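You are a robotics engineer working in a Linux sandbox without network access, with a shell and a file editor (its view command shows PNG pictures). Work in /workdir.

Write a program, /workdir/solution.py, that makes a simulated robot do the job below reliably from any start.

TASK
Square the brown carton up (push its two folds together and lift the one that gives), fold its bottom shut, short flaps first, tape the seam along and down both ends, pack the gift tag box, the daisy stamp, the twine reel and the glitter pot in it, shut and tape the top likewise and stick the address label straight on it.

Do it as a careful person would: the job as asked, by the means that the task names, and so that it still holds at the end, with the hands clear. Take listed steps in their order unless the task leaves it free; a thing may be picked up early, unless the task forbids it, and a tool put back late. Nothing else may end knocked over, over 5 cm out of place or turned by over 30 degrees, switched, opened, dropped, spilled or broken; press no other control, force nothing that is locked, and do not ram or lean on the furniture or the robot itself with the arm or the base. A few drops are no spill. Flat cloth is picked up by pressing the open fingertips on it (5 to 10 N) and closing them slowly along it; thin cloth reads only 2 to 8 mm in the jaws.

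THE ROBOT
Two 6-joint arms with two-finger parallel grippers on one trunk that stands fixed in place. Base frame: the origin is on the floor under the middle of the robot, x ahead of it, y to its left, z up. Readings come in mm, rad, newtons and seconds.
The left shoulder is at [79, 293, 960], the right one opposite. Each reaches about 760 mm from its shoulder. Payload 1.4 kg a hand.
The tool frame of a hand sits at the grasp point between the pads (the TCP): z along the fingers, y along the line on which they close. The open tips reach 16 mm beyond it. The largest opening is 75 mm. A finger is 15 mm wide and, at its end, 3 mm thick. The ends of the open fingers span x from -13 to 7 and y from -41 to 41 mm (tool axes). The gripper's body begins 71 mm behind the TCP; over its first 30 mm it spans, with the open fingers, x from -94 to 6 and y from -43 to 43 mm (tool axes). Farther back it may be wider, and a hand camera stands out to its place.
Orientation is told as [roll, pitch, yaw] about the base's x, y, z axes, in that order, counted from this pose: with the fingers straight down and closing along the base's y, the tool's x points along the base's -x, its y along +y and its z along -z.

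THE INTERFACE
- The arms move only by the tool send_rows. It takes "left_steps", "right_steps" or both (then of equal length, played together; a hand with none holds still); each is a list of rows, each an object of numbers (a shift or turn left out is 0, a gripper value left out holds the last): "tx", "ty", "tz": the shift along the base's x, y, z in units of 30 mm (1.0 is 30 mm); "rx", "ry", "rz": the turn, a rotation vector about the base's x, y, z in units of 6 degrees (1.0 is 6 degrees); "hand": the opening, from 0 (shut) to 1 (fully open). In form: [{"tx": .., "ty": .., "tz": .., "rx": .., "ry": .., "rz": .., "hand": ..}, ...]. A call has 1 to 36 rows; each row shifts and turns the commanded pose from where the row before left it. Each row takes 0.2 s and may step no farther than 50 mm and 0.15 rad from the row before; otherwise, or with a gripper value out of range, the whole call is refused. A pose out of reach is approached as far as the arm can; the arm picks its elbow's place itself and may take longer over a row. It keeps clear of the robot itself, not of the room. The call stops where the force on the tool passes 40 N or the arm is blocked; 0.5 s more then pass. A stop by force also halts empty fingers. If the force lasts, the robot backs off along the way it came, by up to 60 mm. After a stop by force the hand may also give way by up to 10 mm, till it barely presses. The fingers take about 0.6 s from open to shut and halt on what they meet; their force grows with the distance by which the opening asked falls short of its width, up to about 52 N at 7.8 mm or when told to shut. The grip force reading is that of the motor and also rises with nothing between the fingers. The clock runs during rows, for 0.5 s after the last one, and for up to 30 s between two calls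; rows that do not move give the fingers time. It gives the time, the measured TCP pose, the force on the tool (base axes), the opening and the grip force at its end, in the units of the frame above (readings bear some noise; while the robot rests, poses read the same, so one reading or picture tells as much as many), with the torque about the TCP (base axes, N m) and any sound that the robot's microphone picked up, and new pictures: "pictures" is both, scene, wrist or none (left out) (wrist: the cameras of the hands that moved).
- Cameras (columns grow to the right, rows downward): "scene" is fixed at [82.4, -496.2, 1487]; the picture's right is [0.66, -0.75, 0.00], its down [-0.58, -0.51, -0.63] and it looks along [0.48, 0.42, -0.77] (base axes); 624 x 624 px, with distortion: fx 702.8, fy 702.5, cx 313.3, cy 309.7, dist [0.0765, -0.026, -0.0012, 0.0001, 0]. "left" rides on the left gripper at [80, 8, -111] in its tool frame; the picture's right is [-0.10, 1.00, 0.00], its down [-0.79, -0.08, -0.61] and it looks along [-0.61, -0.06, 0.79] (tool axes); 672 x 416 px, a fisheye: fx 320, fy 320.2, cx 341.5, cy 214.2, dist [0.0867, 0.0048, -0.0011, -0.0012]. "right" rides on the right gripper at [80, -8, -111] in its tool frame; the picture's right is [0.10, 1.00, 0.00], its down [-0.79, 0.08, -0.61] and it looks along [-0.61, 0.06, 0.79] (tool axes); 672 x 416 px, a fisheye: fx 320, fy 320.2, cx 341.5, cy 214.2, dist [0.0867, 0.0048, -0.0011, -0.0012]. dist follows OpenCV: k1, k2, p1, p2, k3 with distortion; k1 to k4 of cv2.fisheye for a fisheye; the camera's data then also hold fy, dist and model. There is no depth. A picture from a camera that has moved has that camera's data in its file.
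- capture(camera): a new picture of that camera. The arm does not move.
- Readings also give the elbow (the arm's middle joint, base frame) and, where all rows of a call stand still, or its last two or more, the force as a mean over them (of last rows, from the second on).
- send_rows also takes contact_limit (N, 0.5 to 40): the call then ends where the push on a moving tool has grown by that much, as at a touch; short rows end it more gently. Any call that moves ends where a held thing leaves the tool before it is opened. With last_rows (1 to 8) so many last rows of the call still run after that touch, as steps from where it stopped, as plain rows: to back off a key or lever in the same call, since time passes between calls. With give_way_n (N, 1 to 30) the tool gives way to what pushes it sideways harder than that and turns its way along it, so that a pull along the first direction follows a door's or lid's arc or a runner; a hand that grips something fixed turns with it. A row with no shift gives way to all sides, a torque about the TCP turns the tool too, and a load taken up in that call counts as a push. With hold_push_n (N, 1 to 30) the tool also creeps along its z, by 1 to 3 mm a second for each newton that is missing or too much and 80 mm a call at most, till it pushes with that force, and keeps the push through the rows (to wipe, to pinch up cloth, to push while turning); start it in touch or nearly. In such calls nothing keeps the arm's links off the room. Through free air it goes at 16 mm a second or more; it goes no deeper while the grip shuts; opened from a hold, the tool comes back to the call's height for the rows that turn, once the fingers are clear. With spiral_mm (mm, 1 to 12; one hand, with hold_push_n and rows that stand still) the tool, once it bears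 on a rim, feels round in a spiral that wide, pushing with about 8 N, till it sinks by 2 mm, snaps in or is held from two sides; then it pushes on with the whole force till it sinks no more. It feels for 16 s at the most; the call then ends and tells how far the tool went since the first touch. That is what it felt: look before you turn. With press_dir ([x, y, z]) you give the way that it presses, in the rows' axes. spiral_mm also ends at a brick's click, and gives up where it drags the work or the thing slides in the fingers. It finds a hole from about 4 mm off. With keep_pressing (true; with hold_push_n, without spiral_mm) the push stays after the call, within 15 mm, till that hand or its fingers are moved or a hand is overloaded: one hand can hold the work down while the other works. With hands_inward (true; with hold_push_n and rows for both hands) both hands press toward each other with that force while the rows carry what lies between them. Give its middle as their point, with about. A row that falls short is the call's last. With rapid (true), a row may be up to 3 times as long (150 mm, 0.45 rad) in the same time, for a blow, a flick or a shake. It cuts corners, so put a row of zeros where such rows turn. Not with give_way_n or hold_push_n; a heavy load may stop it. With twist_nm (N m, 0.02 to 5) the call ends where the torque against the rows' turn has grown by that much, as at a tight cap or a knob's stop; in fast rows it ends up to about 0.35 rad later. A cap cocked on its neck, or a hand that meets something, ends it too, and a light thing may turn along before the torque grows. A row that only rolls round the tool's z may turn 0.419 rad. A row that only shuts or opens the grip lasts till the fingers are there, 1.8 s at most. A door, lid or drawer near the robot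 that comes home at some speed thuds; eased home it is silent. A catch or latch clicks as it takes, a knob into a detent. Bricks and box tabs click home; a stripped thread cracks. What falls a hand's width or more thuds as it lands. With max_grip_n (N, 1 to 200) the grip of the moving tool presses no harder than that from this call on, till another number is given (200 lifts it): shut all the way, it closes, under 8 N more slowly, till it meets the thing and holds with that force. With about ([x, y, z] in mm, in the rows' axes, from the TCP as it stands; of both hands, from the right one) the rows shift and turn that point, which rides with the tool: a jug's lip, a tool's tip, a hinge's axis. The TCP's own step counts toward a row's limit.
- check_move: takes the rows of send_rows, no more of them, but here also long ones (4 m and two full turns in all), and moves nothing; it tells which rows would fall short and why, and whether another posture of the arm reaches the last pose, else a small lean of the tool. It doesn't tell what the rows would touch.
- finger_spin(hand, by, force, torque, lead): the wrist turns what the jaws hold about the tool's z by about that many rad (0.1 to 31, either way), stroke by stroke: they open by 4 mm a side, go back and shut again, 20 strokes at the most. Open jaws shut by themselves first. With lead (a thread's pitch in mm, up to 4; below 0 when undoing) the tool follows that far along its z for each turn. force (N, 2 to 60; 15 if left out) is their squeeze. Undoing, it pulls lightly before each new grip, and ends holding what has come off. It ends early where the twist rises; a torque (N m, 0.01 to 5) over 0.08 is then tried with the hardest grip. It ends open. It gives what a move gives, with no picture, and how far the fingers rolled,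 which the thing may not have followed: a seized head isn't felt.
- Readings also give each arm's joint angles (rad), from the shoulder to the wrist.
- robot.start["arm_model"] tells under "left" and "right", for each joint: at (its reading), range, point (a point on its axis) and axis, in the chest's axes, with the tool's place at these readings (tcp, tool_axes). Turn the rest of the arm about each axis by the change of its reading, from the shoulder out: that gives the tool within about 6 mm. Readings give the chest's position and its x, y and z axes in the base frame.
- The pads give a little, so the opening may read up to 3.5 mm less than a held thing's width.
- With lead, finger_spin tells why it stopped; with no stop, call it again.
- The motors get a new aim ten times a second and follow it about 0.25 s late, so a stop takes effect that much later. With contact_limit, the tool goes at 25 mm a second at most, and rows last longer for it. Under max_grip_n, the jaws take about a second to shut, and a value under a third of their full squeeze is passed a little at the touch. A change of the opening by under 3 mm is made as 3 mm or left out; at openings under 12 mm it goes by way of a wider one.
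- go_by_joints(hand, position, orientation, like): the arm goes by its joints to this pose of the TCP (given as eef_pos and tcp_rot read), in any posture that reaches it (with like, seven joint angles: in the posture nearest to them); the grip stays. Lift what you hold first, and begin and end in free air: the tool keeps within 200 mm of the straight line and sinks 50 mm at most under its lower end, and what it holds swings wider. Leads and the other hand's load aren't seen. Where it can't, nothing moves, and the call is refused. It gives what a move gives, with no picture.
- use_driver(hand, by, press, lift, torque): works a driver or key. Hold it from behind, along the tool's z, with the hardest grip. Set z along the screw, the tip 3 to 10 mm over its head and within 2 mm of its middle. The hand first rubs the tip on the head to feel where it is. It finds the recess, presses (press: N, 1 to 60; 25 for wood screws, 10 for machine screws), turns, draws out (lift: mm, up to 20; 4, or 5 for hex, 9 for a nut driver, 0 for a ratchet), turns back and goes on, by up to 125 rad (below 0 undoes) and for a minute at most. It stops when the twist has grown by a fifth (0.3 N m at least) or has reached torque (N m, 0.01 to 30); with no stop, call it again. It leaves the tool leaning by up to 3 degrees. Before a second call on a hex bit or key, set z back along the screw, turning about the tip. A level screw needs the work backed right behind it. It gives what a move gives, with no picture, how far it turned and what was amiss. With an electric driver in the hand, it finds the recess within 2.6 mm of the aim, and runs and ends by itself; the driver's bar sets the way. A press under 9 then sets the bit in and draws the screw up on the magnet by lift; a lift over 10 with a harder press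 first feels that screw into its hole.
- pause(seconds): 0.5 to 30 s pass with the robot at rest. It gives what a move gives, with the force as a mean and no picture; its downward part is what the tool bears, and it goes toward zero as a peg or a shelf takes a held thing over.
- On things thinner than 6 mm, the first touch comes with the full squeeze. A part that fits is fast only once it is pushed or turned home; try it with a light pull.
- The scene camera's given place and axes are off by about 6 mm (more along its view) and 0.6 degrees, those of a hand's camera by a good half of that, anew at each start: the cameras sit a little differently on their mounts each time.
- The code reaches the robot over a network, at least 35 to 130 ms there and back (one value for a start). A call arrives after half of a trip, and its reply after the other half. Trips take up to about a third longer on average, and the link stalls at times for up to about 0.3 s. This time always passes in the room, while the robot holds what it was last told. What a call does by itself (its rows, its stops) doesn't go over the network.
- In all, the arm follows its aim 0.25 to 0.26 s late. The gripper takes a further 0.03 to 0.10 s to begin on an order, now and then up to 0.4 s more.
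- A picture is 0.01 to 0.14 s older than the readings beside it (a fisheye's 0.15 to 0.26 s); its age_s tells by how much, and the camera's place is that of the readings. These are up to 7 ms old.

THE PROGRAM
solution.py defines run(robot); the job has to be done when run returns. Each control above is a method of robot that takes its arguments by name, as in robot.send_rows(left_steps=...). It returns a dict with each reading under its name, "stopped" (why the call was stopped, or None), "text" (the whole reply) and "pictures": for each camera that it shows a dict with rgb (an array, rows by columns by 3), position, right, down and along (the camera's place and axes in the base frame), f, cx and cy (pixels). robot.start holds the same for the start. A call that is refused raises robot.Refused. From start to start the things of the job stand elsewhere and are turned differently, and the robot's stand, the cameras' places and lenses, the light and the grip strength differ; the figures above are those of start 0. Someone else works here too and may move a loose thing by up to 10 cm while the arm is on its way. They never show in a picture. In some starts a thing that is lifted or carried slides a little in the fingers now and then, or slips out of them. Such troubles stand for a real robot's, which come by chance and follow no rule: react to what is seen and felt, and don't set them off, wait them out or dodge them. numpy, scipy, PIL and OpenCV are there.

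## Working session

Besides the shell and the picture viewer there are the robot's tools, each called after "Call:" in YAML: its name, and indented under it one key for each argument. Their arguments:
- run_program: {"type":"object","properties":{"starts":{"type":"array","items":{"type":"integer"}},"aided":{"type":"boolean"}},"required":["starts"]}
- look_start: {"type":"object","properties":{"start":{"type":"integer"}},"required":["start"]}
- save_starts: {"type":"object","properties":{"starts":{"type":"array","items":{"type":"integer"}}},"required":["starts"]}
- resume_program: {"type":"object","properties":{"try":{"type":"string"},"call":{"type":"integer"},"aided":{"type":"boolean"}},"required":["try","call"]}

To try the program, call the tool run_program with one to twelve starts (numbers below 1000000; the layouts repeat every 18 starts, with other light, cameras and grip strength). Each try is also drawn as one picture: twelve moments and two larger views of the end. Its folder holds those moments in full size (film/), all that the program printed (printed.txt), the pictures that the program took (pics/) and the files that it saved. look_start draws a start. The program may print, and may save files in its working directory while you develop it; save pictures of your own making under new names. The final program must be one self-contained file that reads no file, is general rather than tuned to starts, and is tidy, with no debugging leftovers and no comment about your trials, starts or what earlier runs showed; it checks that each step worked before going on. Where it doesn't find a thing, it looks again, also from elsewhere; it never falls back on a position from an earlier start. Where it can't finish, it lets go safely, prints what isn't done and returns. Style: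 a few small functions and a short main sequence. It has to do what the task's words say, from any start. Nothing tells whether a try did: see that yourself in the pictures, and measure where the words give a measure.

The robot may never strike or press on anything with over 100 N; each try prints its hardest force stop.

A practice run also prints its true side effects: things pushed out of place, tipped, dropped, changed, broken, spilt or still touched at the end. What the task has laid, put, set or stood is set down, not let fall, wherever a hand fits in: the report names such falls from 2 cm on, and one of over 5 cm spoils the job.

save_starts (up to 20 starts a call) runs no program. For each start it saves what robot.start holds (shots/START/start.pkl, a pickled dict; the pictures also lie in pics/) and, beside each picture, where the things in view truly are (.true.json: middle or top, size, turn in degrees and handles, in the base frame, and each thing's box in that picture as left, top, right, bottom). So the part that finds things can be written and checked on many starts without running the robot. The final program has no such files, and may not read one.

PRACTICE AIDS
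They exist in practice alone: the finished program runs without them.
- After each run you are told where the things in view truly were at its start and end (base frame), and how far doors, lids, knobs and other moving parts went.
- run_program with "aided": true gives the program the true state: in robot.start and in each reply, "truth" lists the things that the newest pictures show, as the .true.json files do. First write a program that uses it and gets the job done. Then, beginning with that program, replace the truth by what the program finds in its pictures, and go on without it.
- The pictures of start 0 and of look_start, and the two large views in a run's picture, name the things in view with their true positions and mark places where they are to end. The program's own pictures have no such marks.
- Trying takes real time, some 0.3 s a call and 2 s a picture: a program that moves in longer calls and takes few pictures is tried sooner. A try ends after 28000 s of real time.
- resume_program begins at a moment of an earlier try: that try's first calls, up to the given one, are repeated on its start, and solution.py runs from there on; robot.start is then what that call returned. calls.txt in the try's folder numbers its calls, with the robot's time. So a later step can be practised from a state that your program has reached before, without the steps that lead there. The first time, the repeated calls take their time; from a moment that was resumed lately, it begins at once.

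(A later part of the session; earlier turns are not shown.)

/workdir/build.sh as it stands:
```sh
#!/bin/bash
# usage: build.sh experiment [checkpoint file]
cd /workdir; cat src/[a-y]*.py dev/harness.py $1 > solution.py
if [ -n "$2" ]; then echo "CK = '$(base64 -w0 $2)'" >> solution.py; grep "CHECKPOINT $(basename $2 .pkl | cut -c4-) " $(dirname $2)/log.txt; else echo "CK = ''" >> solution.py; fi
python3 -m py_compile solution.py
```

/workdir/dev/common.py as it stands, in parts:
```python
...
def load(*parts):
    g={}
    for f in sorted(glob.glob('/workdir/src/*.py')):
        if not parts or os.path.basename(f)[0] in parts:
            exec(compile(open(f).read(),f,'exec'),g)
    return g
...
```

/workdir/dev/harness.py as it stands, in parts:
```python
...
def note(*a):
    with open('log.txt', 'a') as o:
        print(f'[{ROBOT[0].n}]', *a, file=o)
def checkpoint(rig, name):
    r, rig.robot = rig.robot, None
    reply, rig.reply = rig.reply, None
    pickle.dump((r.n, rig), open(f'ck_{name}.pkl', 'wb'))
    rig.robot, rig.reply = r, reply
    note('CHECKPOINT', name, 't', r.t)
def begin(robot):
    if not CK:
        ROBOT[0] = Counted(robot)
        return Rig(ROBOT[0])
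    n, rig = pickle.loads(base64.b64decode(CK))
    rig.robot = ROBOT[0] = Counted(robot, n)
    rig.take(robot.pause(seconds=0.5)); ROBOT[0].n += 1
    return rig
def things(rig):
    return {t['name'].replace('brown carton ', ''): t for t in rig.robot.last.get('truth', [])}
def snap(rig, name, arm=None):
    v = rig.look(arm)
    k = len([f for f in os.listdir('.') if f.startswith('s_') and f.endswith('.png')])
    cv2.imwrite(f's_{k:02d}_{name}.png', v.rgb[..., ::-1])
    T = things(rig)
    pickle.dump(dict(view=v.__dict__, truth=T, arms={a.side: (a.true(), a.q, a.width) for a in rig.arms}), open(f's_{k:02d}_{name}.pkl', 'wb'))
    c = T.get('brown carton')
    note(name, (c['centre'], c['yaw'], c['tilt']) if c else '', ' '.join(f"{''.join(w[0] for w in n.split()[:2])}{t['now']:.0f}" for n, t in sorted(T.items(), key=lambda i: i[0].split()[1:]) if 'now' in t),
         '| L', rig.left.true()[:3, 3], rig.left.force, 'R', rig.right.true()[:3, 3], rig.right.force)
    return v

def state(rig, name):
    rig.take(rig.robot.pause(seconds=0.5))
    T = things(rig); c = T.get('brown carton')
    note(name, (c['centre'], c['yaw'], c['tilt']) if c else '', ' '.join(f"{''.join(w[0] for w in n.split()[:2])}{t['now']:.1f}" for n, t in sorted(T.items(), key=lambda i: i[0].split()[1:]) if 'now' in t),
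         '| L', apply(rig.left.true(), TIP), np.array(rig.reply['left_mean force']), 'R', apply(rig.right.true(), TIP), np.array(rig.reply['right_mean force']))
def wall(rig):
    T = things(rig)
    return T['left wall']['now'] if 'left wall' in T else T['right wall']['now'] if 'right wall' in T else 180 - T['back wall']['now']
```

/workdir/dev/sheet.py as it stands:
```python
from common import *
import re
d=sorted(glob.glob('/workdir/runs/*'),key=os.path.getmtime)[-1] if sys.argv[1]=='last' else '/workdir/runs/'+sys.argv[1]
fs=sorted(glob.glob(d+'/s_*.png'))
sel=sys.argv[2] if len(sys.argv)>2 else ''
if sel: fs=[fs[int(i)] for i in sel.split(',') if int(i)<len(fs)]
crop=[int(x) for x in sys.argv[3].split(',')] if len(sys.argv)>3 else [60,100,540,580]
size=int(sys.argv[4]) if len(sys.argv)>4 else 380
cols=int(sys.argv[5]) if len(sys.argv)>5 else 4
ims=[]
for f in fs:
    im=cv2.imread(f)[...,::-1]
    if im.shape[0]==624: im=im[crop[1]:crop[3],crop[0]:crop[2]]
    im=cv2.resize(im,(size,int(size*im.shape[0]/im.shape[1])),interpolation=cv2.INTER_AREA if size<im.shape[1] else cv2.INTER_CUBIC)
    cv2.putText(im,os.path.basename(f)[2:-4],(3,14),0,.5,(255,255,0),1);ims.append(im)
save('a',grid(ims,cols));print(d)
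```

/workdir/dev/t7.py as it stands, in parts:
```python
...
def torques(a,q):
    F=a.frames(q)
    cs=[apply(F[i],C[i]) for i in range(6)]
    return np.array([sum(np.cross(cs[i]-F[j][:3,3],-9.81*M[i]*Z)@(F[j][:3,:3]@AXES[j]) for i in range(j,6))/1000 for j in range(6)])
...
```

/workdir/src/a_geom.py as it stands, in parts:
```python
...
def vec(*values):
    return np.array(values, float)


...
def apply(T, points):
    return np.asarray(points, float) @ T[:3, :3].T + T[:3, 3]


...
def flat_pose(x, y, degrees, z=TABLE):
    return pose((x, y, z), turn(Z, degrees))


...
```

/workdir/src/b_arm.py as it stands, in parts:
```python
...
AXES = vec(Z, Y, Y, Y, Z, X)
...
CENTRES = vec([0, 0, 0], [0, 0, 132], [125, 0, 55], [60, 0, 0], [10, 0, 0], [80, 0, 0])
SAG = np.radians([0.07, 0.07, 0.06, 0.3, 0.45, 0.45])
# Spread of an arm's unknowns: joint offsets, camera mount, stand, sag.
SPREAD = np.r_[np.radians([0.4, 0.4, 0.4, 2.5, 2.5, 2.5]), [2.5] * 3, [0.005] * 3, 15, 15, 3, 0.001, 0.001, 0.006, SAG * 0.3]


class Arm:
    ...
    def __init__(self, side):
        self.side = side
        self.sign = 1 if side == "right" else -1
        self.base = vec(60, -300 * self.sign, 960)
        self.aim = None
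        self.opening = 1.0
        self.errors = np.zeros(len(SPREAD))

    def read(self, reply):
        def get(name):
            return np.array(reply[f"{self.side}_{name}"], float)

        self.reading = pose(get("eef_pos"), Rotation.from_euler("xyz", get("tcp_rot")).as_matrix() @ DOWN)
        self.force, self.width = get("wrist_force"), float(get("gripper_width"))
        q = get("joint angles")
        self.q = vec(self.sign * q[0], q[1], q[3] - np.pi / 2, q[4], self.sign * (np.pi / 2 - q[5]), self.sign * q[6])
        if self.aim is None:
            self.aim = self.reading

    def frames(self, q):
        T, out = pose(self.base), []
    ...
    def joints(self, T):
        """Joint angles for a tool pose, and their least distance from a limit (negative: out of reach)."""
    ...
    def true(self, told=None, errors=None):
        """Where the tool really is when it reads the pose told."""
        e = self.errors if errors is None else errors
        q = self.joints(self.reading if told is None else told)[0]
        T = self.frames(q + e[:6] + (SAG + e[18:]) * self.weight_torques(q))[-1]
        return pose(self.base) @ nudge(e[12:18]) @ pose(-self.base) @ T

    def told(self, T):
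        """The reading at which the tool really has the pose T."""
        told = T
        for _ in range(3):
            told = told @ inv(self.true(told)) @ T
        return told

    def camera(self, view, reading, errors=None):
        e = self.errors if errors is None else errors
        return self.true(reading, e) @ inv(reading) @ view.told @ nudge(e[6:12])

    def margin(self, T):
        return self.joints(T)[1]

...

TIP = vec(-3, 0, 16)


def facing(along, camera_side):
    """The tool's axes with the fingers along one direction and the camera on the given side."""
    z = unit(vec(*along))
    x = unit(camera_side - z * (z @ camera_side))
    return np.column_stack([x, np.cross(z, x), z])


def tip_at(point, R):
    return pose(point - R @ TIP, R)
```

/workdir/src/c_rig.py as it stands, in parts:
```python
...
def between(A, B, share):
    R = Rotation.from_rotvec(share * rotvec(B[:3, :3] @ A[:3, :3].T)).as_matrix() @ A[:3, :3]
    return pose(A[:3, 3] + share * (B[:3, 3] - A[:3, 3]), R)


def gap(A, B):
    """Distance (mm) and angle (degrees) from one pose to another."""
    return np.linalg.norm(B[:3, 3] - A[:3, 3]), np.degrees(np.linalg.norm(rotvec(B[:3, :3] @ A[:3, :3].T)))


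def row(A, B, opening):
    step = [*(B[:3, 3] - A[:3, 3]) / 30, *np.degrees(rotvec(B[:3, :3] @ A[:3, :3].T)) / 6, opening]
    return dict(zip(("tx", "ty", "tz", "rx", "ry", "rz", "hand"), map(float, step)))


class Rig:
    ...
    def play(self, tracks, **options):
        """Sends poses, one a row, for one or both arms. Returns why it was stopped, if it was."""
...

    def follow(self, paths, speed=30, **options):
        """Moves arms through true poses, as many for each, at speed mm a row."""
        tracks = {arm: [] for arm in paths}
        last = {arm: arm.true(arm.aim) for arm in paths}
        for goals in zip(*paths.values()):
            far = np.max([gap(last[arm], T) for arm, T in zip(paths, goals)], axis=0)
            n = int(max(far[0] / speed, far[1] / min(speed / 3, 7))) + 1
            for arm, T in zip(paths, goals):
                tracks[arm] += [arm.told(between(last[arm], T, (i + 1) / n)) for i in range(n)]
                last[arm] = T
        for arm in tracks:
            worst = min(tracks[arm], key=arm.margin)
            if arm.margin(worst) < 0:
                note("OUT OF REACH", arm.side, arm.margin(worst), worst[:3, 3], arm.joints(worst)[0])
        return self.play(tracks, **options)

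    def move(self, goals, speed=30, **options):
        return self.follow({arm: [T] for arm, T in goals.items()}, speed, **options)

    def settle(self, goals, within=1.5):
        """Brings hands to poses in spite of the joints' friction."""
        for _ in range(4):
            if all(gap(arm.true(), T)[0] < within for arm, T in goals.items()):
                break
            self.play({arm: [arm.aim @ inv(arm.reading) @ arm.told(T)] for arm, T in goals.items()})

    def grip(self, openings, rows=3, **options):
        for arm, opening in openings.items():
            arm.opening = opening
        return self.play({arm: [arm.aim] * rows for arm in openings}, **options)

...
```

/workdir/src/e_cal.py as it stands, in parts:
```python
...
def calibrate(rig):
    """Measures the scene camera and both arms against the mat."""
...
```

```bash
cd /workdir && python3 - <<'EOF'
import re
s=open('src/b_arm.py').read()
s=s.replace('''SAG = np.radians([0.07, 0.07, 0.06, 0.3, 0.45, 0.45])
''','''SAG = np.radians([0.07, 0.07, 0.06, 0.3, 0.45, 0.45])
STIFFNESS = vec(80, 80, 80, 10, 10, 10)
FRICTION = np.radians([0.22, 0.55, 0.4, 0.4, 0.35, 0.35])
TIP = vec(-3, 0, 16)
''')
s=s.replace('''TIP = vec(-3, 0, 16)


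def facing''','''def facing''')
s=s.replace('''        self.errors = np.zeros(len(SPREAD))
''','''        self.errors = np.zeros(len(SPREAD))
        self.goal, self.push, self.point = None, np.zeros(3), TIP
        self.weight, self.weight_at = 0.0, TIP
        self.slack = np.zeros(6)
''')
s=s.replace('''        if self.aim is None:
            self.aim = self.reading
''','''        if self.aim is None:
            self.aim = self.goal = self.reading
            self.wanted = self.q
''')
s=s.replace('''    def camera(self''','''    def torques(self, q):
        """The joint torques (N m) that the push and the thing held ask for."""
        frames = np.array(self.frames(q))
        axes = np.einsum("nij,nj->ni", frames[:6, :3, :3], AXES)
        loads = (self.point, self.push), (self.weight_at, self.weight * Z)
        return sum((np.cross(apply(frames[6], at) - frames[:6, :3, 3], force) * axes).sum(1) for at, force in loads) / 1000

    def command(self, T, push):
        """The pose to tell, so that the soft joints bring the tool to T and it pushes there with this force."""
        q = self.joints(self.told(T))[0]
        self.slack = np.clip(self.slack + 4 * (q - self.wanted), -FRICTION, FRICTION)
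        self.goal, self.push, self.wanted = T, push, q
        return self.frames(q + self.slack + self.torques(q) * (1 / STIFFNESS + SAG))[-1]

    def accept(self):
        """Takes the place at which the hand has come to rest in free air as the one that was asked for."""
        self.goal, self.push = self.now(), np.zeros(3)
        self.wanted = self.joints(self.told(self.goal))[0]
        self.aim = self.command(self.goal, self.push)

    def now(self):
        """Where the tool really is, with the give of the links under its load."""
        return self.true(self.frames(self.q - SAG * self.torques(self.q))[-1])

    def camera(self''')
open('src/b_arm.py','w').write(s)
s=open('src/c_rig.py').read()
a=s.index('    def follow(self'); b=s.index('    def grip(self')
s=s[:a]+'''    def follow(self, paths, speed=30, **options):
        """Moves arms through true poses, each alone or with the force to push with, at speed mm a row."""
        tracks = {arm: [] for arm in paths}
        for goals in zip(*paths.values()):
            goals = [goal if isinstance(goal, tuple) else (goal, np.zeros(3)) for goal in goals]
            far = np.max([(*gap(arm.goal, T), np.linalg.norm(push - arm.push)) for arm, (T, push) in zip(paths, goals)], axis=0)
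            n = int(max(far[0] / speed, far[1] / min(speed / 3, 6.5), far[2] / 3)) + 1
            for arm, (T, push) in zip(paths, goals):
                start, before = arm.goal, arm.push
                tracks[arm] += [arm.command(between(start, T, k / n), before + (push - before) * k / n) for k in range(1, n + 1)]
        for arm in tracks:
            worst = min(tracks[arm], key=arm.margin)
            if arm.margin(worst) < 0:
                note("OUT OF REACH", arm.side, arm.margin(worst), worst[:3, 3], arm.joints(worst)[0])
        return self.play(tracks, **options)

    def move(self, goals, speed=30, within=None):
        """Moves hands through free air, and goes on correcting till they are within so many mm."""
        for _ in range(4):
            stopped = self.follow({arm: [T] for arm, T in goals.items()}, speed)
            for arm in goals:
                arm.accept()
            if stopped or not within or all(gap(arm.goal, T)[0] < within for arm, T in goals.items()):
                return stopped

'''+s[b:]
open('src/c_rig.py','w').write(s)
s=open('dev/harness.py').read()
s=s.replace("rig.left.true()[:3, 3]","apply(rig.left.now(), TIP)").replace("rig.right.true()[:3, 3]","apply(rig.right.now(), TIP)").replace("apply(rig.left.true(), TIP)","apply(rig.left.now(), TIP)").replace("apply(rig.right.true(), TIP)","apply(rig.right.now(), TIP)").replace("(a.true(), a.q, a.width)","(a.now(), a.q, a.width)")
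s+='''
def joints_log(rig):
    out=[]
    for a in rig.arms:
        fr=a.frames(a.q); p=fr[-1][:3,3]; F=np.array(rig.reply.get(a.side+'_mean force',a.force)); M=np.array(rig.reply[a.side+'_torque'])
        tau=[(f[:3,:3]@ax)@(np.cross((p-f[:3,3])/1000,F)+M) for f,ax in zip(fr,AXES)]
        out.append((a.side,a.joints(a.aim)[0]-a.q,np.array(tau)))
    with open('joints.pkl','ab') as o: pickle.dump(out,o)
'''
open('dev/harness.py','w').write(s)
EOF
cat > dev/e1.py <<'EOF'

def run(robot):
    rig=begin(robot)
    L,R=rig.arms
    calibrate(rig)
    checkpoint(rig,'cal')
    rig.grip({L:0,R:0})
    snap(rig,'start')
    c=things(rig)['brown carton']
    C=flat_pose(c['centre'][0]-9,c['centre'][1]-2,c['yaw']+90)
    P=lambda *p: apply(C,p)
    RL=facing((0.5,-0.6,-1),vec(-1,0,0))
    RR=facing((0.2,0.3,-1),-X)
    rig.move({L:tip_at(P(0,120,60),RL),R:tip_at(P(0,-266,60),RR)});state(rig,'above')
    rig.move({L:tip_at(P(0,112,6),RL),R:tip_at(P(0,-264,6),RR)},speed=15,within=1.5);state(rig,'ready')
    stop=(tip_at(P(0,108,1),RL),vec(0,-3,-10))
    rig.follow({L:[stop],R:[tip_at(P(0,-260,4),RR)]},speed=5);state(rig,'stop');joints_log(rig)
    for F,h in ((5,0),(10,0),(10,10),(10,20),(14,20),(18,20),(22,20),(26,20),(30,20)):
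        s=h/360
        st=rig.follow({L:[(stop[0],vec(0,-F*0.8,-10))],R:[(tip_at(P(0,-258,4+h),RR),F*vec(0,1,-s))]},speed=5);state(rig,f'push {F} {h} {st}');joints_log(rig)
        if wall(rig)>5 or st: break
    snap(rig,'pushed')
    checkpoint(rig,'gave')
EOF
./build.sh dev/e1.py
```

```text
(no output)
```

Call:
run_program:
  starts: [16]
  aided: true

```text
start 16: the program ran to its end; ended at 110 s after 86 calls; force stops 0; side effects: carton is still touched; carton right is still touched; picture: runs/012_start16/film.png
truly, at the start (base frame, mm): brown carton middle [425.0, -140.0, 742.0], turned -90.0 degrees; gift tag box middle [422.0, 160.0, 758.0], turned -90.0 degrees; brown carton inside top [380.0, -140.0, 818.0], turned -90.0 degrees; daisy stamp middle [338.0, 83.0, 756.0], turned -90.0 degrees; twine reel middle [338.0, 167.0, 761.0], turned -90.0 degrees; glitter pot middle [422.0, 75.0, 761.0], turned -90.0 degrees; address label middle [579.0, 105.0, 815.0], turned -90.0 degrees; brown carton left bottom flap middle [340.0, -110.0, 748.0], turned to 0.0 degrees (shut 90.0, open 0.0); brown carton front bottom flap middle [336.0, -140.0, 742.0], turned to 0.0 degrees (shut 90.0, open 0.0); picking tray middle [380.0, 125.0, 746.0], turned -90.0 degrees; brown carton left wall middle [425.0, -110.0, 748.0], turned to 2.0 degrees (shut 90.0, open 0.0); brown carton back bottom flap middle [336.0, -290.0, 751.0], turned to 0.0 degrees (shut 90.0, open 0.0); brown carton left top flap middle [510.0, -110.0, 748.0], turned to 0.0 degrees (shut 90.0, open 0.0); brown carton back wall middle [425.0, -290.0, 751.0], turned to 178.0 degrees (shut 90.0, open 0.0); brown carton front top flap middle [514.0, -140.0, 742.0],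 turned to 0.0 degrees (shut 90.0, open 0.0); brown carton right bottom flap middle [340.0, -320.0, 744.0], turned to -0.0 degrees (shut 90.0, open 0.0)
truly, at the end (base frame, mm): brown carton middle [425.0, -137.0, 742.0], turned -90.0 degrees; gift tag box middle [422.0, 160.0, 758.0], turned -90.0 degrees; brown carton inside top [380.0, -137.0, 819.0], turned -90.0 degrees; daisy stamp middle [338.0, 83.0, 756.0], turned -90.0 degrees; twine reel middle [338.0, 167.0, 761.0], turned -90.0 degrees; glitter pot middle [422.0, 75.0, 761.0], turned -90.0 degrees; address label middle [579.0, 105.0, 815.0], turned -90.0 degrees; brown carton left wall middle [425.0, -106.0, 760.0], turned to 11.0 degrees (shut 90.0, open 0.0); brown carton right wall middle [424.0, -317.0, 756.0], turned to 11.0 degrees (shut 90.0, open 0.0); brown carton back wall middle [424.0, -285.0, 774.0], turned to 169.0 degrees (shut 90.0, open 0.0); brown carton left bottom flap middle [340.0, -105.0, 760.0], turned to 0.0 degrees (shut 90.0, open 0.0); brown carton right bottom flap middle [339.0, -316.0, 756.0], turned to -0.0 degrees (shut 90.0, open 0.0); brown carton left top flap middle [510.0, -106.0, 760.0], turned to 0.0 degrees (shut 90.0, open 0.0); brown carton back bottom flap middle [335.0, -284.0, 774.0], turned to 0.0 degrees (shut 90.0, open 0.0); brown carton front bottom flap middle [336.0, -137.0, 742.0], turned to 0.0 degrees (shut 90.0, open 0.0); blue tape gun middle [455.0, -525.0, 769.0], turned 0.0 degrees
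truly, parts that move: brown carton left bottom flap turns from 90 (shut) to 0 (open) degrees: 0 at the start, 0 to 0 on the way, 0 at the end; brown carton front bottom flap turns from 90 (shut) to 0 (open) degrees: 0 at the start, 0 to 0 on the way, 0 at the end; brown carton left wall turns from 90 (shut) to 0 (open) degrees: 2 at the start, 2 to 11 on the way, 11 at the end; brown carton back bottom flap turns from 90 (shut) to 0 (open) degrees: 0 at the start, 0 to 0 on the way, 0 at the end; brown carton left top flap turns from 90 (shut) to 0 (open) degrees: 0 at the start, 0 to 0 on the way, 0 at the end; brown carton back wall turns from 90 (shut) to 0 (open) degrees: 178 at the start, 169 to 178 on the way, 169 at the end; brown carton front top flap turns from 90 (shut) to 0 (open) degrees: 0 at the start, 0 to 0.1 on the way, 0.1 at the end; brown carton right bottom flap turns from 90 (shut) to 0 (open) degrees: -0 at the start, -0 to -0 on the way, -0 at the end
```

```bash
cd /workdir && d=$(ls -dt runs/* | head -1); cat $d/log.txt; cat > dev/kfit.py <<'EOF'
from common import *
d=sorted(glob.glob('/workdir/runs/*'),key=os.path.getmtime)[-1]
f=open(d+'/joints.pkl','rb');D=[]
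while True:
    try: D+=pickle.load(f)
    except EOFError: break
for side in ('left','right'):
    E=np.array([x[1] for x in D if x[0]==side]);T=np.array([x[2] for x in D if x[0]==side])
    print(side,'K',-(E*T).sum(0)/(E*E).sum(0),'max tau',np.abs(T).max(0))
EOF
cd dev; python3 kfit.py; python3 sheet.py last
```

```text
[28] [3.2 5.  2.1 2.3 1.8 1.8 0.8 2.1]
[28] [3.3 4.5 2.4 2.4 1.7 1.9 0.9 2.3]
[28] left 8 8 [-0.1 -0.5  0.2  1.5  2.1 -2.2] [ 6.  -2.7  2.2] [-5.1 -1.3 -1. ]
[55] [2.5 2.3 1.8 3.8 1.6 1.8 1.6 2.2]
[55] [2.6 2.3 2.3 3.1 1.6 1.9 1.7 2.3]
[55] right 8 8 [ 0.4 -0.4 -0.7 -3.1 -1.3  2.4] [ 3.3 -1.8  3.9] [-25.5  -2.5   0.4]
[56] CHECKPOINT cal t 74.8
[58] start ([425.0, -140.0, 742.0], -90.0, 0) bb0 rb-0 fb0 lb0 bt0 rt-0 bw178 rw2 | L [277.4 301.  995.9] [-1.2 -0.6 -0.5] R [ 276.6 -299.9  993.8] [ 2.4 -0.9  1.3]
[60] above ([425.0, -140.0, 742.0], -90.0, 0) rb-0.0 lb0.0 bb0.0 rt-0.0 lt0.0 rw2.0 lw2.0 bw178.0 | L [415.9 -21.2 800.7] [-2.8  2.5  1.3] R [ 412.8 -406.6  798.7] [-3.1  2.2  0.6]
[65] ready ([425.0, -140.0, 742.0], -90.0, 0) lb0.0 rb-0.0 fb0.0 rt-0.0 lt0.0 lw2.0 rw2.0 bw178.0 | L [413.8 -30.1 744.6] [-0.9  0.7 -1.6] R [ 416.3 -405.1  745.7] [ 3.1 -1.8 -1.7]
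[67] stop ([425.0, -140.0, 742.0], -90.0, 0) lb0.0 rb-0.0 fb0.0 rt-0.0 lt0.0 lw2.0 rw2.0 bw178.0 | L [413.3 -32.2 744. ] [-2.7  6.7 14.1] R [ 416.1 -402.6  744.7] [ 2.8 -2.2 -0.8]
[69] push 5 0 None ([425.0, -138.0, 742.0], -90.0, 0) lb0.0 rb-0.0 bb0.0 rt-0.0 lt0.0 rw2.0 lw2.0 bw178.0 | L [413.3 -32.1 743.6] [-3.3  8.3 15.1] R [ 414.  -395.8  745. ] [ 3.3 -6.2 -1.5]
[71] push 10 0 None ([425.0, -138.0, 742.0], -90.0, 0) lb0.0 rb-0.0 bb0.0 rt-0.0 lt0.0 rw2.0 lw2.0 bw178.0 | L [413.3 -31.8 744. ] [-3.8 12.3 15.3] R [ 413.7 -395.9  744.9] [  3.  -11.2  -1.1]
[73] push 10 10 None ([425.0, -138.0, 744.0], -90.0, 1) lb0.0 rb-0.0 bb0.0 rt-0.0 lt0.0 rw2.0 lw2.0 bw178.0 | L [413.9 -32.3 744.5] [-3.5 12.3 15. ] R [ 414.3 -396.1  753.4] [ 1.2 -9.8 -2.1]
[75] push 10 20 None ([425.0, -138.0, 747.0], -90.0, 3) lb0.0 rb-0.0 bb0.0 rt-0.0 lt0.0 rw2.0 lw2.0 bw178.0 | L [413.9 -32.3 744.5] [-3.4 12.5 15.3] R [ 413.4 -395.7  761.7] [ 0.1 -9.4 -2. ]
[77] push 14 20 None ([425.0, -138.0, 748.0], -90.0, 3) lb0.0 rb-0.0 fb0.0 rt-0.0 lt0.0 rw2.0 lw2.0 bw178.0 | L [413.5 -31.9 743.9] [-2.8 14.5 15.6] R [ 414.4 -396.   765.8] [ -1.  -12.5  -0.9]
[79] push 18 20 None ([425.0, -138.0, 748.0], -90.0, 3) lb0.0 rb-0.0 fb0.0 rt-0.0 lt0.0 rw2.0 lw2.0 bw178.0 | L [413.  -31.7 743.4] [-3.3 18.2 15.2] R [ 414.5 -396.8  766. ] [ -0.4 -17.2  -0.8]
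[81] push 22 20 None ([425.0, -138.0, 748.0], -90.0, 3) lb0.0 rb-0.0 fb0.0 rt-0.0 lt0.0 rw2.0 lw2.0 bw178.0 | L [412.8 -31.3 742.8] [-3.7 22.7 15.1] R [ 414.9 -397.   766.5] [  1.  -22.4  -0.3]
[83] push 26 20 None ([425.0, -138.0, 748.0], -90.0, 3) lb0.0 rb-0.0 fb0.0 rt-0.0 lt0.0 rw2.0 lw2.0 bw178.0 | L [413.4 -30.6 742.5] [-3.7 24.6 15.3] R [ 415.5 -397.6  766.7] [  0.1 -26.    0.3]
[85] push 30 20 None ([425.0, -137.0, 742.0], -90.0, 0) lb0.0 rb-0.0 bb0.0 fb0.0 rt-0.0 lt0.0 lw11.0 rw11.0 bw169.0 | L [413.9 -30.6 743.3] [-3.3 28.5 15.2] R [ 414.8 -396.4  769.1] [  1.2 -30.1   1.5]
[86] pushed ([425.0, -137.0, 742.0], -90.0, 0) lb0 bb0 fb0 lt0 bt0 ft0 lw11 bw169 | L [413.9 -30.6 743.3] [-2.6 28.6 14. ] R [ 414.8 -396.4  769.1] [  1.4 -30.6   2.1]
[86] CHECKPOINT gave t 109.5
left K [77.38 69.32 85.24 11.19  8.66 10.42] max tau [8.99 5.43 3.47 2.21 2.06 0.74]
right K [75.26 81.62 74.14 11.52 10.25 10.94] max tau [10.63  2.87  4.92  2.95  4.72  1.37]
/workdir/runs/012_start16
```

```bash
cd /workdir && cat > dev/e1.py <<'EOF'

def run(robot):
    rig=begin(robot)
    L,R=rig.arms
    snap(rig,'start')
    C=flat_pose(425-9,-137-2,0)
    P=lambda *p: apply(C,p)
    RL=facing((0.5,-0.6,-1),vec(-1,0,0))
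    RR=facing((0.2,0.3,-1),-X)
    stop=L.goal
    def arc(a,r=153,out=2):
        a=np.radians(a); return tip_at(P(0,-105-r*np.cos(a)-out*np.sin(a),2+r*np.sin(a)-out*np.cos(a)),RR)
    def al(a): a=np.radians(a); return vec(0,np.cos(a),-np.sin(a))
    for a,F,r in ((15,12,153),(25,6,153),(40,3,150),(60,1,145),(80,0,140),(95,0,135)):
        st=rig.follow({L:[(stop,vec(0,-F*0.8,-8))],R:[(arc(a,r),F*al(a/2))]},speed=10);state(rig,f'arc {a} {st}')
        if a in (40,95): snap(rig,f'arc{a}')
    for a in (85,70,50):
        st=rig.follow({R:[arc(a,135)]},speed=10);state(rig,f'back {a} {st}')
    snap(rig,'back')
    rig.robot.pause(seconds=10);state(rig,'later')
    checkpoint(rig,'half')
EOF
./build.sh dev/e1.py runs/012_start16/ck_gave.pkl
```

```text
[86] CHECKPOINT gave t 109.5
```

Call:
resume_program:
  try: "runs/012_start16"
  call: 86
  aided: true

```text
start 16: the program ran to its end; ended at 149 s after 25 calls; force stops 0; side effects: carton right is still touched; carton left is still touched; picture: runs/013_start16/film.png
truly, at the start (base frame, mm): brown carton middle [425.0, -140.0, 742.0], turned -90.0 degrees; gift tag box middle [422.0, 160.0, 758.0], turned -90.0 degrees; brown carton inside top [380.0, -140.0, 818.0], turned -90.0 degrees; daisy stamp middle [338.0, 83.0, 756.0], turned -90.0 degrees; twine reel middle [338.0, 167.0, 761.0], turned -90.0 degrees; glitter pot middle [422.0, 75.0, 761.0], turned -90.0 degrees; address label middle [579.0, 105.0, 815.0], turned -90.0 degrees; brown carton left bottom flap middle [340.0, -110.0, 748.0], turned to 0.0 degrees (shut 90.0, open 0.0); brown carton front bottom flap middle [336.0, -140.0, 742.0], turned to 0.0 degrees (shut 90.0, open 0.0); picking tray middle [380.0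, 125.0, 746.0], turned -90.0 degrees; brown carton left wall middle [425.0, -110.0, 748.0], turned to 2.0 degrees (shut 90.0, open 0.0); brown carton back bottom flap middle [336.0, -290.0, 751.0], turned to 0.0 degrees (shut 90.0, open 0.0); brown carton left top flap middle [510.0, -110.0, 748.0], turned to 0.0 degrees (shut 90.0, open 0.0); brown carton back wall middle [425.0, -290.0, 751.0], turned to 178.0 degrees (shut 90.0, open 0.0); brown carton front top flap middle [514.0, -140.0, 742.0], turned to 0.0 degrees (shut 90.0, open 0.0); brown carton right bottom flap middle [340.0, -320.0, 744.0], turned to -0.0 degrees (shut 90.0, open 0.0)
truly, at the end (base frame, mm): brown carton middle [427.0, -139.0, 742.0], turned -89.0 degrees; gift tag box middle [422.0, 160.0, 758.0], turned -90.0 degrees; brown carton inside top [382.0, -140.0, 819.0], turned -89.0 degrees; daisy stamp middle [338.0, 83.0, 756.0], turned -90.0 degrees; twine reel middle [338.0, 167.0, 761.0], turned -90.0 degrees; glitter pot middle [422.0, 75.0, 761.0], turned -90.0 degrees; address label middle [579.0, 105.0, 815.0], turned -90.0 degrees; brown carton left wall middle [426.0, -77.0, 806.0], turned to 54.0 degrees (shut 90.0, open 0.0); brown carton right wall middle [428.0, -290.0, 803.0], turned to 54.0 degrees (shut 90.0, open 0.0); brown carton left bottom flap middle [341.0, -77.0, 806.0], turned to 0.0 degrees (shut 90.0, open 0.0); brown carton right bottom flap middle [343.0, -290.0, 803.0], turned to -0.0 degrees (shut 90.0, open 0.0); brown carton back wall middle [428.0, -227.0, 867.0], turned to 126.0 degrees (shut 90.0, open 0.0); brown carton left top flap middle [511.0, -76.0, 806.0], turned to 0.0 degrees (shut 90.0, open 0.0); brown carton right top flap middle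 [513.0, -289.0, 803.0], turned to -0.0 degrees (shut 90.0, open 0.0); brown carton back bottom flap middle [339.0, -228.0, 867.0], turned to 0.0 degrees (shut 90.0, open 0.0); brown carton front bottom flap middle [338.0, -140.0, 742.0], turned to 0.0 degrees (shut 90.0, open 0.0)
truly, parts that move: brown carton left bottom flap turns from 90 (shut) to 0 (open) degrees: 0 at the start, 0 to 0 on the way, 0 at the end; brown carton front bottom flap turns from 90 (shut) to 0 (open) degrees: 0 at the start, 0 to 0 on the way, 0 at the end; brown carton left wall turns from 90 (shut) to 0 (open) degrees: 2 at the start, 2 to 92.3 on the way, 54 at the end; brown carton back bottom flap turns from 90 (shut) to 0 (open) degrees: 0 at the start, 0 to 0 on the way, 0 at the end; brown carton left top flap turns from 90 (shut) to 0 (open) degrees: 0 at the start, 0 to 0 on the way, 0 at the end; brown carton back wall turns from 90 (shut) to 0 (open) degrees: 178 at the start, 87.7 to 178 on the way, 126 at the end; brown carton front top flap turns from 90 (shut) to 0 (open) degrees: 0 at the start, 0 to 0.1 on the way, 0.1 at the end; brown carton right bottom flap turns from 90 (shut) to 0 (open) degrees: -0 at the start, -0 to -0 on the way, -0 at the end
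```

```bash
cd /workdir && d=$(ls -dt runs/* | head -1); cat $d/log.txt; cd dev; python3 sheet.py last
```

```text
[88] start ([425.0, -137.0, 742.0], -90.0, 0) lb0 bb0 fb0 lt0 bt0 ft0 lw11 bw169 | L [413.9 -30.6 743.3] [-3.1 28.7 15.3] R [ 414.8 -396.4  769.1] [  2.  -29.7   1.9]
[90] arc 15 None ([424.0, -137.0, 742.0], -91.0, 0) lb0.0 bb0.0 fb0.0 lt0.0 bt0.0 ft0.1 lw14.2 bw165.8 | L [413.7 -31.5 743.6] [-3.  13.5 13.3] R [ 411.6 -391.7  776.7] [  1.5 -14.4  -0.7]
[92] arc 25 None ([426.0, -137.0, 752.0], -90.0, 5) lb0.0 fb0.0 bb0.0 lt0.0 bt0.0 ft0.1 lw11.3 bw168.7 | L [412.5 -32.1 743.1] [-2.6  8.6 14.2] R [ 416.2 -387.9  803.6] [ 1.9 -8.1 -1.1]
[94] arc 40 None ([428.0, -136.0, 763.0], -89.0, 12) lb0.0 fb0.0 bb0.0 lt0.0 bt0.0 ft0.1 lw9.6 bw170.4 | L [413.4 -32.2 743.7] [-1.6  5.1 13.7] R [ 422.4 -380.   837.1] [ 0.1 -7.  -1.1]
[95] arc40 ([428.0, -136.0, 763.0], -89.0, 12) lb0 rb-0 fb0 bb0 lt0 bt0 lw10 rw10 bw170 | L [413.4 -32.2 743.7] [-1.7  5.2 13.5] R [ 422.4 -380.   837.1] [ 0.4 -6.6 -1.2]
[97] arc 60 None ([432.0, -133.0, 774.0], -86.0, 18) lb0.0 rb-0.0 fb0.0 bb0.0 lt0.0 ft0.1 lw9.6 rw9.6 bw170.4 | L [414.  -32.1 744. ] [-3.2  4.8 13.2] R [ 435.4 -366.4  872.4] [  2.2 -10.2   1.9]
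[99] arc 80 None ([432.0, -139.0, 743.0], -87.0, 0) lb0.0 rb-0.0 bb0.0 fb0.0 lt0.0 bt0.0 lw74.6 rw74.6 bw105.4 | L [413.8 -32.  744. ] [-1.9  3.3 12.4] R [ 429.  -289.2  882.1] [ 3.2 -3.5  1.3]
[101] arc 95 None ([429.0, -140.0, 743.0], -88.0, 1) lb0.0 rb-0.0 bb0.0 fb0.0 lt0.0 bt0.0 lw92.3 rw92.3 bw87.7 | L [413.8 -32.  744. ] [-1.7  3.6 13.2] R [ 419.7 -245.3  877.8] [ 3.8 -2.5  0.8]
[102] arc95 ([429.0, -140.0, 743.0], -88.0, 1) lb0 rb-0 bb0 fb0 lt0 rt-0 lw92 rw92 bw88 | L [413.8 -32.  744. ] [-2.1  3.2 12.9] R [ 419.7 -245.3  877.8] [ 3.5 -2.3  1.1]
[104] back 85 None ([426.0, -140.0, 743.0], -90.0, 1) lb0.0 rb-0.0 bb0.0 fb0.0 lt0.0 rt-0.0 lw84.7 rw84.7 bw95.3 | L [413.8 -32.  744. ] [-2.   3.5 12.8] R [ 416.6 -263.2  878.2] [-3.9  0.1 -0.5]
[106] back 70 None ([427.0, -140.0, 742.0], -89.0, 0) lb0.0 rb-0.0 bb0.0 fb0.0 lt0.0 rt-0.0 lw72.3 rw72.3 bw107.7 | L [413.8 -32.  744. ] [-2.1  3.7 13.3] R [ 415.7 -296.1  868.8] [-3.1  0.9 -0.2]
[108] back 50 None ([427.0, -139.0, 742.0], -89.0, 0) lb0.0 rb-0.0 bb0.0 fb0.0 lt0.0 rt-0.0 lw54.2 rw54.2 bw125.8 | L [413.8 -32.  744. ] [-2.3  3.6 13.1] R [ 415.  -336.9  844.9] [-3.9  1.5  0.2]
[109] back ([427.0, -139.0, 742.0], -89.0, 0) lb0 rb-0 bb0 fb0 lt0 rt-0 lw54 rw54 bw126 | L [413.8 -32.  744. ] [-1.5  3.4 12.8] R [ 415.  -336.9  844.9] [-3.   1.3 -0.3]
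[111] later ([427.0, -139.0, 742.0], -89.0, 0) lb0.0 rb-0.0 bb0.0 fb0.0 lt0.0 rt-0.0 lw54.0 rw54.0 bw126.0 | L [413.6 -32.3 744.1] [-2.1  3.7 13.2] R [ 415.7 -337.   845.4] [-2.2  0.8  0.6]
[111] CHECKPOINT half t 148.5
/workdir/runs/013_start16
```

View /workdir/v/a.png

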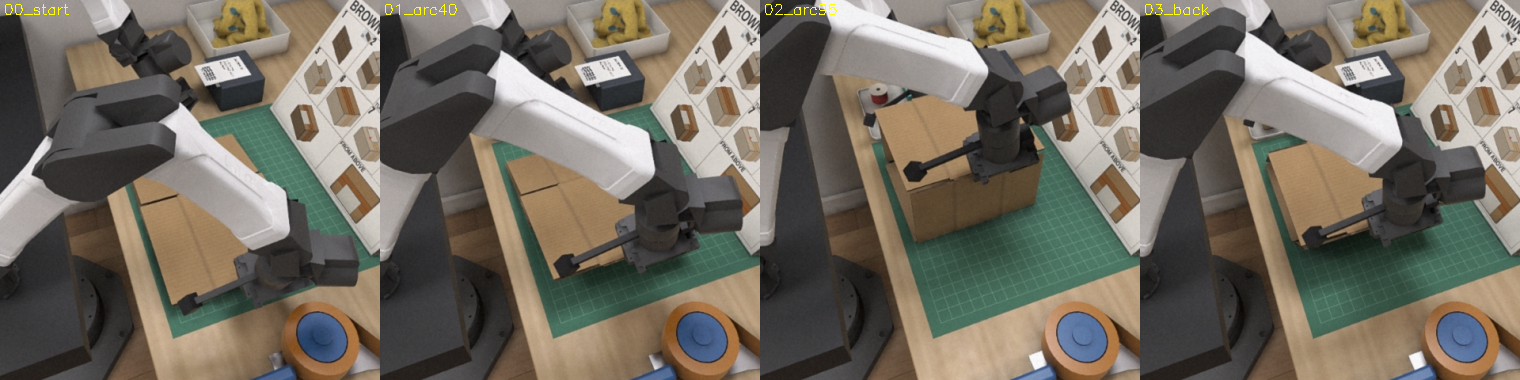

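```bash
cd /workdir && cat > dev/e1.py <<'EOF'

def run(robot):
    rig=begin(robot)
    L,R=rig.arms
    C=flat_pose(427-9,-139-2,1)
    P=lambda *p: apply(C,p)
    RR=facing((0.2,0.3,-1),-X)
    def arc(a,r=140,out=2):
        a=np.radians(a); return tip_at(P(0,-105-r*np.cos(a)-out*np.sin(a),2+r*np.sin(a)-out*np.cos(a)),RR)
    for a in (40,25,10):
        st=rig.follow({R:[arc(a,145)]},speed=10);rig.robot.capture(camera='scene');state(rig,f'back {a} {st}')
    snap(rig,'rest')
    # the left hand goes onto the front bottom flap
    rig.move({L:tip_at(P(0,135,40),L.goal[:3,:3])})
    RL=facing((1,-0.5,-1),vec(-1,0,0))
    rig.move({L:tip_at(P(-160,125,80),RL)})
    rig.move({L:tip_at(P(-120,80,25),RL)})
    snap(rig,'left')
    snap(rig,'lefthand',L)
    checkpoint(rig,'half')
EOF
./build.sh dev/e1.py runs/013_start16/ck_half.pkl; cat runs/013_start16/calls.txt | tail -2
```

```text
[111] CHECKPOINT half t 148.5
110 147.3 s pause
111 148.5 s pause
```

```bash
cd /workdir && cat > dev/e1.py <<'EOF'

def run(robot):
    rig=begin(robot)
    L,R=rig.arms
    C=flat_pose(427-9,-139-2,1)
    P=lambda *p: apply(C,p)
    RR=facing((0.2,0.3,-1),-X)
    def arc(a,r=140,out=2):
        a=np.radians(a); return tip_at(P(0,-105-r*np.cos(a)-out*np.sin(a),2+r*np.sin(a)-out*np.cos(a)),RR)
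    def rest(name):
        rig.robot.capture(camera='scene');state(rig,name)
    for a in (40,25,10):
        st=rig.follow({R:[arc(a,145)]},speed=10);rest(f'back {a} {st}')
    RL=facing((0.3,-0.1,-1),-X)
    stop=L.goal
    for top in (115,130,145):
        rig.follow({R:[arc(a) for a in range(int(wall(rig)),96,10)]+[arc(95)]},speed=15);rest('up')
        rig.follow({L:[tip_at(P(0,135,30),stop[:3,:3]),tip_at(P(0,150,180),stop[:3,:3]),tip_at(P(0,70,175),RL)]},speed=25)
        def on(a,d=0): a=np.radians(a); return tip_at(P(0,70-150*np.cos(a),3+148*np.sin(a)+d),RL)
        rig.follow({L:[(on(92),vec(0,1,-4))]},speed=10);rest('on top')
        rig.follow({R:[arc(80),arc(40,160)]},speed=20);rest('right off')
        rig.follow({L:[(on(a),vec(0,1.5,-3)) for a in range(95,top+1,5)]},speed=10);rest(f'over {top}')
        snap(rig,f'over{top}')
        rig.follow({L:[tip_at(P(0,130,190),RL)]},speed=8);rest('free')
        rig.robot.pause(seconds=10);rest('later')
        snap(rig,f'rest{top}')
        if wall(rig)>85: break
        c=things(rig)['brown carton'];C=flat_pose(c['centre'][0]-9,c['centre'][1]-2,c['yaw']+90)
        stop=tip_at(P(0,110,2),stop[:3,:3])
        rig.follow({L:[tip_at(P(0,140,100),stop[:3,:3]),(stop,vec(0,0,-6))],R:[arc(30),arc(30)]},speed=20)
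    checkpoint(rig,'square')
EOF
./build.sh dev/e1.py runs/013_start16/ck_half.pkl
```

```text
[111] CHECKPOINT half t 148.5
```

Call:
resume_program:
  try: "runs/013_start16"
  call: 111
  aided: true

```text
start 16: the program ran to its end; ended at 231 s after 53 calls; force stops 0; side effects: none; picture: runs/014_start16/film.png
truly, at the start (base frame, mm): brown carton middle [425.0, -140.0, 742.0], turned -90.0 degrees; gift tag box middle [422.0, 160.0, 758.0], turned -90.0 degrees; brown carton inside top [380.0, -140.0, 818.0], turned -90.0 degrees; daisy stamp middle [338.0, 83.0, 756.0], turned -90.0 degrees; twine reel middle [338.0, 167.0, 761.0], turned -90.0 degrees; glitter pot middle [422.0, 75.0, 761.0], turned -90.0 degrees; address label middle [579.0, 105.0, 815.0], turned -90.0 degrees; brown carton left bottom flap middle [340.0, -110.0, 748.0], turned to 0.0 degrees (shut 90.0, open 0.0); brown carton front bottom flap middle [336.0, -140.0, 742.0], turned to 0.0 degrees (shut 90.0, open 0.0); picking tray middle [380.0, 125.0, 746.0], turned -90.0 degrees; brown carton left wall middle [425.0, -110.0, 748.0], turned to 2.0 degrees (shut 90.0, open 0.0); brown carton back bottom flap middle [336.0, -290.0, 751.0], turned to 0.0 degrees (shut 90.0, open 0.0); brown carton left top flap middle [510.0, -110.0, 748.0], turned to 0.0 degrees (shut 90.0, open 0.0); brown carton back wall middle [425.0, -290.0, 751.0], turned to 178.0 degrees (shut 90.0, open 0.0); brown carton front top flap middle [514.0, -140.0, 742.0], turned to 0.0 degrees (shut 90.0, open 0.0); brown carton right bottom flap middle [340.0, -320.0, 744.0], turned to -0.0 degrees (shut 90.0, open 0.0)
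truly, at the end (base frame, mm): brown carton middle [422.0, -128.0, 742.0], turned -93.0 degrees; gift tag box middle [422.0, 160.0, 758.0], turned -90.0 degrees; brown carton inside top [378.0, -126.0, 818.0], turned -93.0 degrees; daisy stamp middle [338.0, 83.0, 756.0], turned -90.0 degrees; glitter pot middle [422.0, 75.0, 761.0], turned -90.0 degrees; address label middle [579.0, 105.0, 815.0], turned -90.0 degrees; brown carton right wall middle [417.0, -241.0, 818.0], turned to 85.2 degrees (shut 90.0, open 0.0); brown carton left wall middle [428.0, -27.0, 819.0], turned to 85.2 degrees (shut 90.0, open 0.0); brown carton back wall middle [422.0, -140.0, 895.0], turned to 94.8 degrees (shut 90.0, open 0.0); brown carton right top flap middle [501.0, -245.0, 818.0], turned to -0.0 degrees (shut 90.0, open 0.0); brown carton left bottom flap middle [343.0, -23.0, 819.0], turned to 0.0 degrees (shut 90.0, open 0.0); brown carton left top flap middle [512.0, -32.0, 819.0], turned to 0.9 degrees (shut 90.0, open 0.0); brown carton right bottom flap middle [332.0, -236.0, 818.0], turned to -0.0 degrees (shut 90.0, open 0.0); brown carton back bottom flap middle [333.0, -136.0, 895.0], turned to 0.0 degrees (shut 90.0, open 0.0); brown carton back top flap middle [510.0, -145.0, 895.0], turned to 0.1 degrees (shut 90.0, open 0.0); blue tape gun middle [455.0, -525.0, 769.0], turned 0.0 degrees
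truly, parts that move: brown carton left bottom flap turns from 90 (shut) to 0 (open) degrees: 0 at the start, 0 to 0 on the way, 0 at the end; brown carton front bottom flap turns from 90 (shut) to 0 (open) degrees: 0 at the start, 0 to 0.2 on the way, 0.2 at the end; brown carton left wall turns from 90 (shut) to 0 (open) degrees: 2 at the start, 2 to 135 on the way, 85.2 at the end; brown carton back bottom flap turns from 90 (shut) to 0 (open) degrees: 0 at the start, 0 to 0 on the way, 0 at the end; brown carton left top flap turns from 90 (shut) to 0 (open) degrees: 0 at the start, 0 to 0.9 on the way, 0.9 at the end; brown carton back wall turns from 90 (shut) to 0 (open) degrees: 178 at the start, 45 to 178 on the way, 94.8 at the end; brown carton front top flap turns from 90 (shut) to 0 (open) degrees: 0 at the start, 0 to 0 on the way, 0 at the end; brown carton right bottom flap turns from 90 (shut) to 0 (open) degrees: -0 at the start, -0 to -0 on the way, -0 at the end
```

```bash
cd /workdir && d=$(ls -dt runs/* | head -1); cut -c1-200 $d/log.txt; cd dev; python3 sheet.py last
```

```text
[115] back 40 None ([427.0, -139.0, 742.0], -89.0, 0) lb0.0 rb-0.0 bb0.0 fb0.0 lt0.0 bt0.0 lw42.7 rw42.7 bw137.3 | L [413.6 -32.3 744.1] [-1.9  3.6 13. ] R [ 420.5 -359.3  835.9] [-3.7  2.   0.2]
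[118] back 25 None ([427.0, -139.0, 742.0], -89.0, 0) lb0.0 rb-0.0 fb0.0 bb0.0 lt0.0 lw37.8 rw37.8 bw142.2 | L [413.6 -32.3 744.1] [-2.   3.6 13. ] R [ 422.4 -378.7  803.4] [-0.3  0.9  1.1]
[121] back 10 None ([427.0, -139.0, 742.0], -89.0, 0) lb0.0 rb-0.0 fb0.0 lt0.0 lw37.8 rw37.8 bw142.2 | L [413.6 -32.3 744.1] [-2.2  3.6 13. ] R [ 423.2 -390.4  767.2] [0.1 0.6 1.4]
[124] up ([428.0, -140.0, 744.0], -89.0, 1) lb0.0 rb-0.0 bb0.0 fb0.0 lt0.0 rt-0.0 lw92.3 rw92.3 bw87.7 | L [413.6 -32.3 744.1] [-1.9  3.6 13. ] R [ 422.3 -244.3  882.1] [ 4.4 -2.3  0.4]
[128] on top ([435.0, -155.0, 807.0], -93.0, 38) lb0.0 rb-0.0 bb0.0 rt-0.0 lt0.0 bt0.0 lw124.6 rw124.6 bw55.4 | L [415.9 -38.  878.1] [1.9 1.2 1.8] R [ 421.6 -249.9  879.9] [ 2.8 -3.1 -0. ]
[131] right off ([426.0, -131.0, 742.0], -90.0, 0) lb0.0 rb-0.0 bb0.0 lt0.0 rt-0.0 bt0.1 lw71.3 rw71.3 bw108.7 | L [415.3 -47.6 878.1] [0.3 0.5 0.2] R [ 422.2 -370.7  845.3] [-4.4  2.3 -0.4]
[134] over 115 ([426.0, -131.0, 742.0], -90.0, 0) lb0.0 rb-0.0 lt0.0 rt-0.0 lw71.3 rw71.3 bw108.7 | L [409.9   7.6 862.5] [ 4.2 -4.1  0.2] R [ 422.8 -370.9  845.7] [-3.7  2.2 -0.5]
[135] over115 ([426.0, -131.0, 742.0], -90.0, 0) lb0 rb-0 lt0 rt-0 lw71 rw71 bw109 | L [409.9   7.6 862.5] [ 3.5 -4.5  1.1] R [ 422.8 -370.9  845.7] [-4.4  1.3 -0.7]
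[138] free ([426.0, -131.0, 742.0], -90.0, 0) rb-0.0 lb0.0 bb0.0 rt-0.0 lt0.0 rw71.3 lw71.3 bw108.7 | L [418.7 -11.4 929.4] [-1.7  1.7 -1.2] R [ 422.8 -370.9  845.7] [-2.7  1.5  0.2]
[141] later ([426.0, -131.0, 742.0], -90.0, 0) rb-0.0 lb0.0 bb0.0 rt-0.0 lt0.0 rw71.3 lw71.3 bw108.7 | L [418.5 -12.5 930. ] [-1.5  1.6 -1. ] R [ 422.8 -371.4  845.3] [-2.3  1.2  0. ]
[142] rest115 ([426.0, -131.0, 742.0], -90.0, 0) rb-0 lb0 bb0 rt-0 lt0 rw71 lw71 bw109 | L [418.5 -12.5 930. ] [-1.4  1.4 -0.1] R [ 422.8 -371.4  845.3] [-3.   1.6  0.2]
[146] up ([427.0, -109.0, 742.0], -90.0, 0) lb0.0 rb-0.0 fb0.2 rt-0.0 lt0.0 lw85.2 rw85.2 bw94.8 | L [400.9  -0.9 742.2] [-8.8 12.3 21.4] R [ 417.8 -231.1  882.5] [ 3.4 -1.3  0.6]
[150] on top ([429.0, -108.0, 742.0], -91.0, 0) bb0.0 rb-0.0 lb0.0 rt-0.0 bt0.1 lt0.0 bw95.4 rw84.6 lw84.6 | L [416.5 -57.5 899.8] [ 2.8 -4.9  7.7] R [ 417.1 -231.1  881.9] [ 3.2 -0.7  0.4]
[153] right off ([429.0, -108.0, 742.0], -91.0, 0) bb0.0 lb0.0 rb-0.0 bt0.1 lt0.0 rt-0.0 bw95.4 lw84.6 rw84.6 | L [416.6 -58.1 899.9] [ 2.7 -4.5  7.4] R [ 417.1 -362.8  844.5] [-3.6  1.8 -0.2]
[156] over 130 ([423.0, -128.0, 748.0], -93.0, 4) bb0.0 lb0.0 bt0.1 lt0.9 bw45.0 lw135.0 rw135.0 | L [415.7  47.6 852.5] [ 3.7 -3.   2.5] R [ 417.  -362.8  844.1] [-3.   1.6  0.1]
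[157] over130 ([423.0, -128.0, 748.0], -93.0, 4) bb0 lb0 bt0 lt1 bw45 lw135 rw135 | L [415.7  47.6 852.5] [ 3.5 -2.   2.2] R [ 417.  -362.8  844.1] [-3.2  1.7 -1.3]
[160] free ([422.0, -128.0, 742.0], -93.0, 0) lb0.0 rb-0.0 bb0.0 rt-0.0 lt0.9 bt0.1 rw85.2 lw85.2 bw94.8 | L [420.1  -1.8 932.6] [-4.3  4.1 -1.9] R [ 417.3 -362.9  844.3] [-2.7  1.4 -0.5]
[163] later ([422.0, -128.0, 742.0], -93.0, 0) lb0.0 rb-0.0 bb0.0 rt-0.0 lt0.9 bt0.1 rw85.2 lw85.2 bw94.8 | L [420.2  -3.1 933.4] [-3.3  3.  -1.6] R [ 418.  -363.1  844.8] [-2.3  1.1 -0.1]
[164] rest130 ([422.0, -128.0, 742.0], -93.0, 0) lb0 rb-0 bb0 rt-0 lt1 bt0 rw85 lw85 bw95 | L [420.2  -3.1 933.4] [-3.6  3.1 -1.3] R [ 418.  -363.1  844.8] [-2.7  1.4 -0.5]
[164] CHECKPOINT square t 231.0
/workdir/runs/014_start16
```

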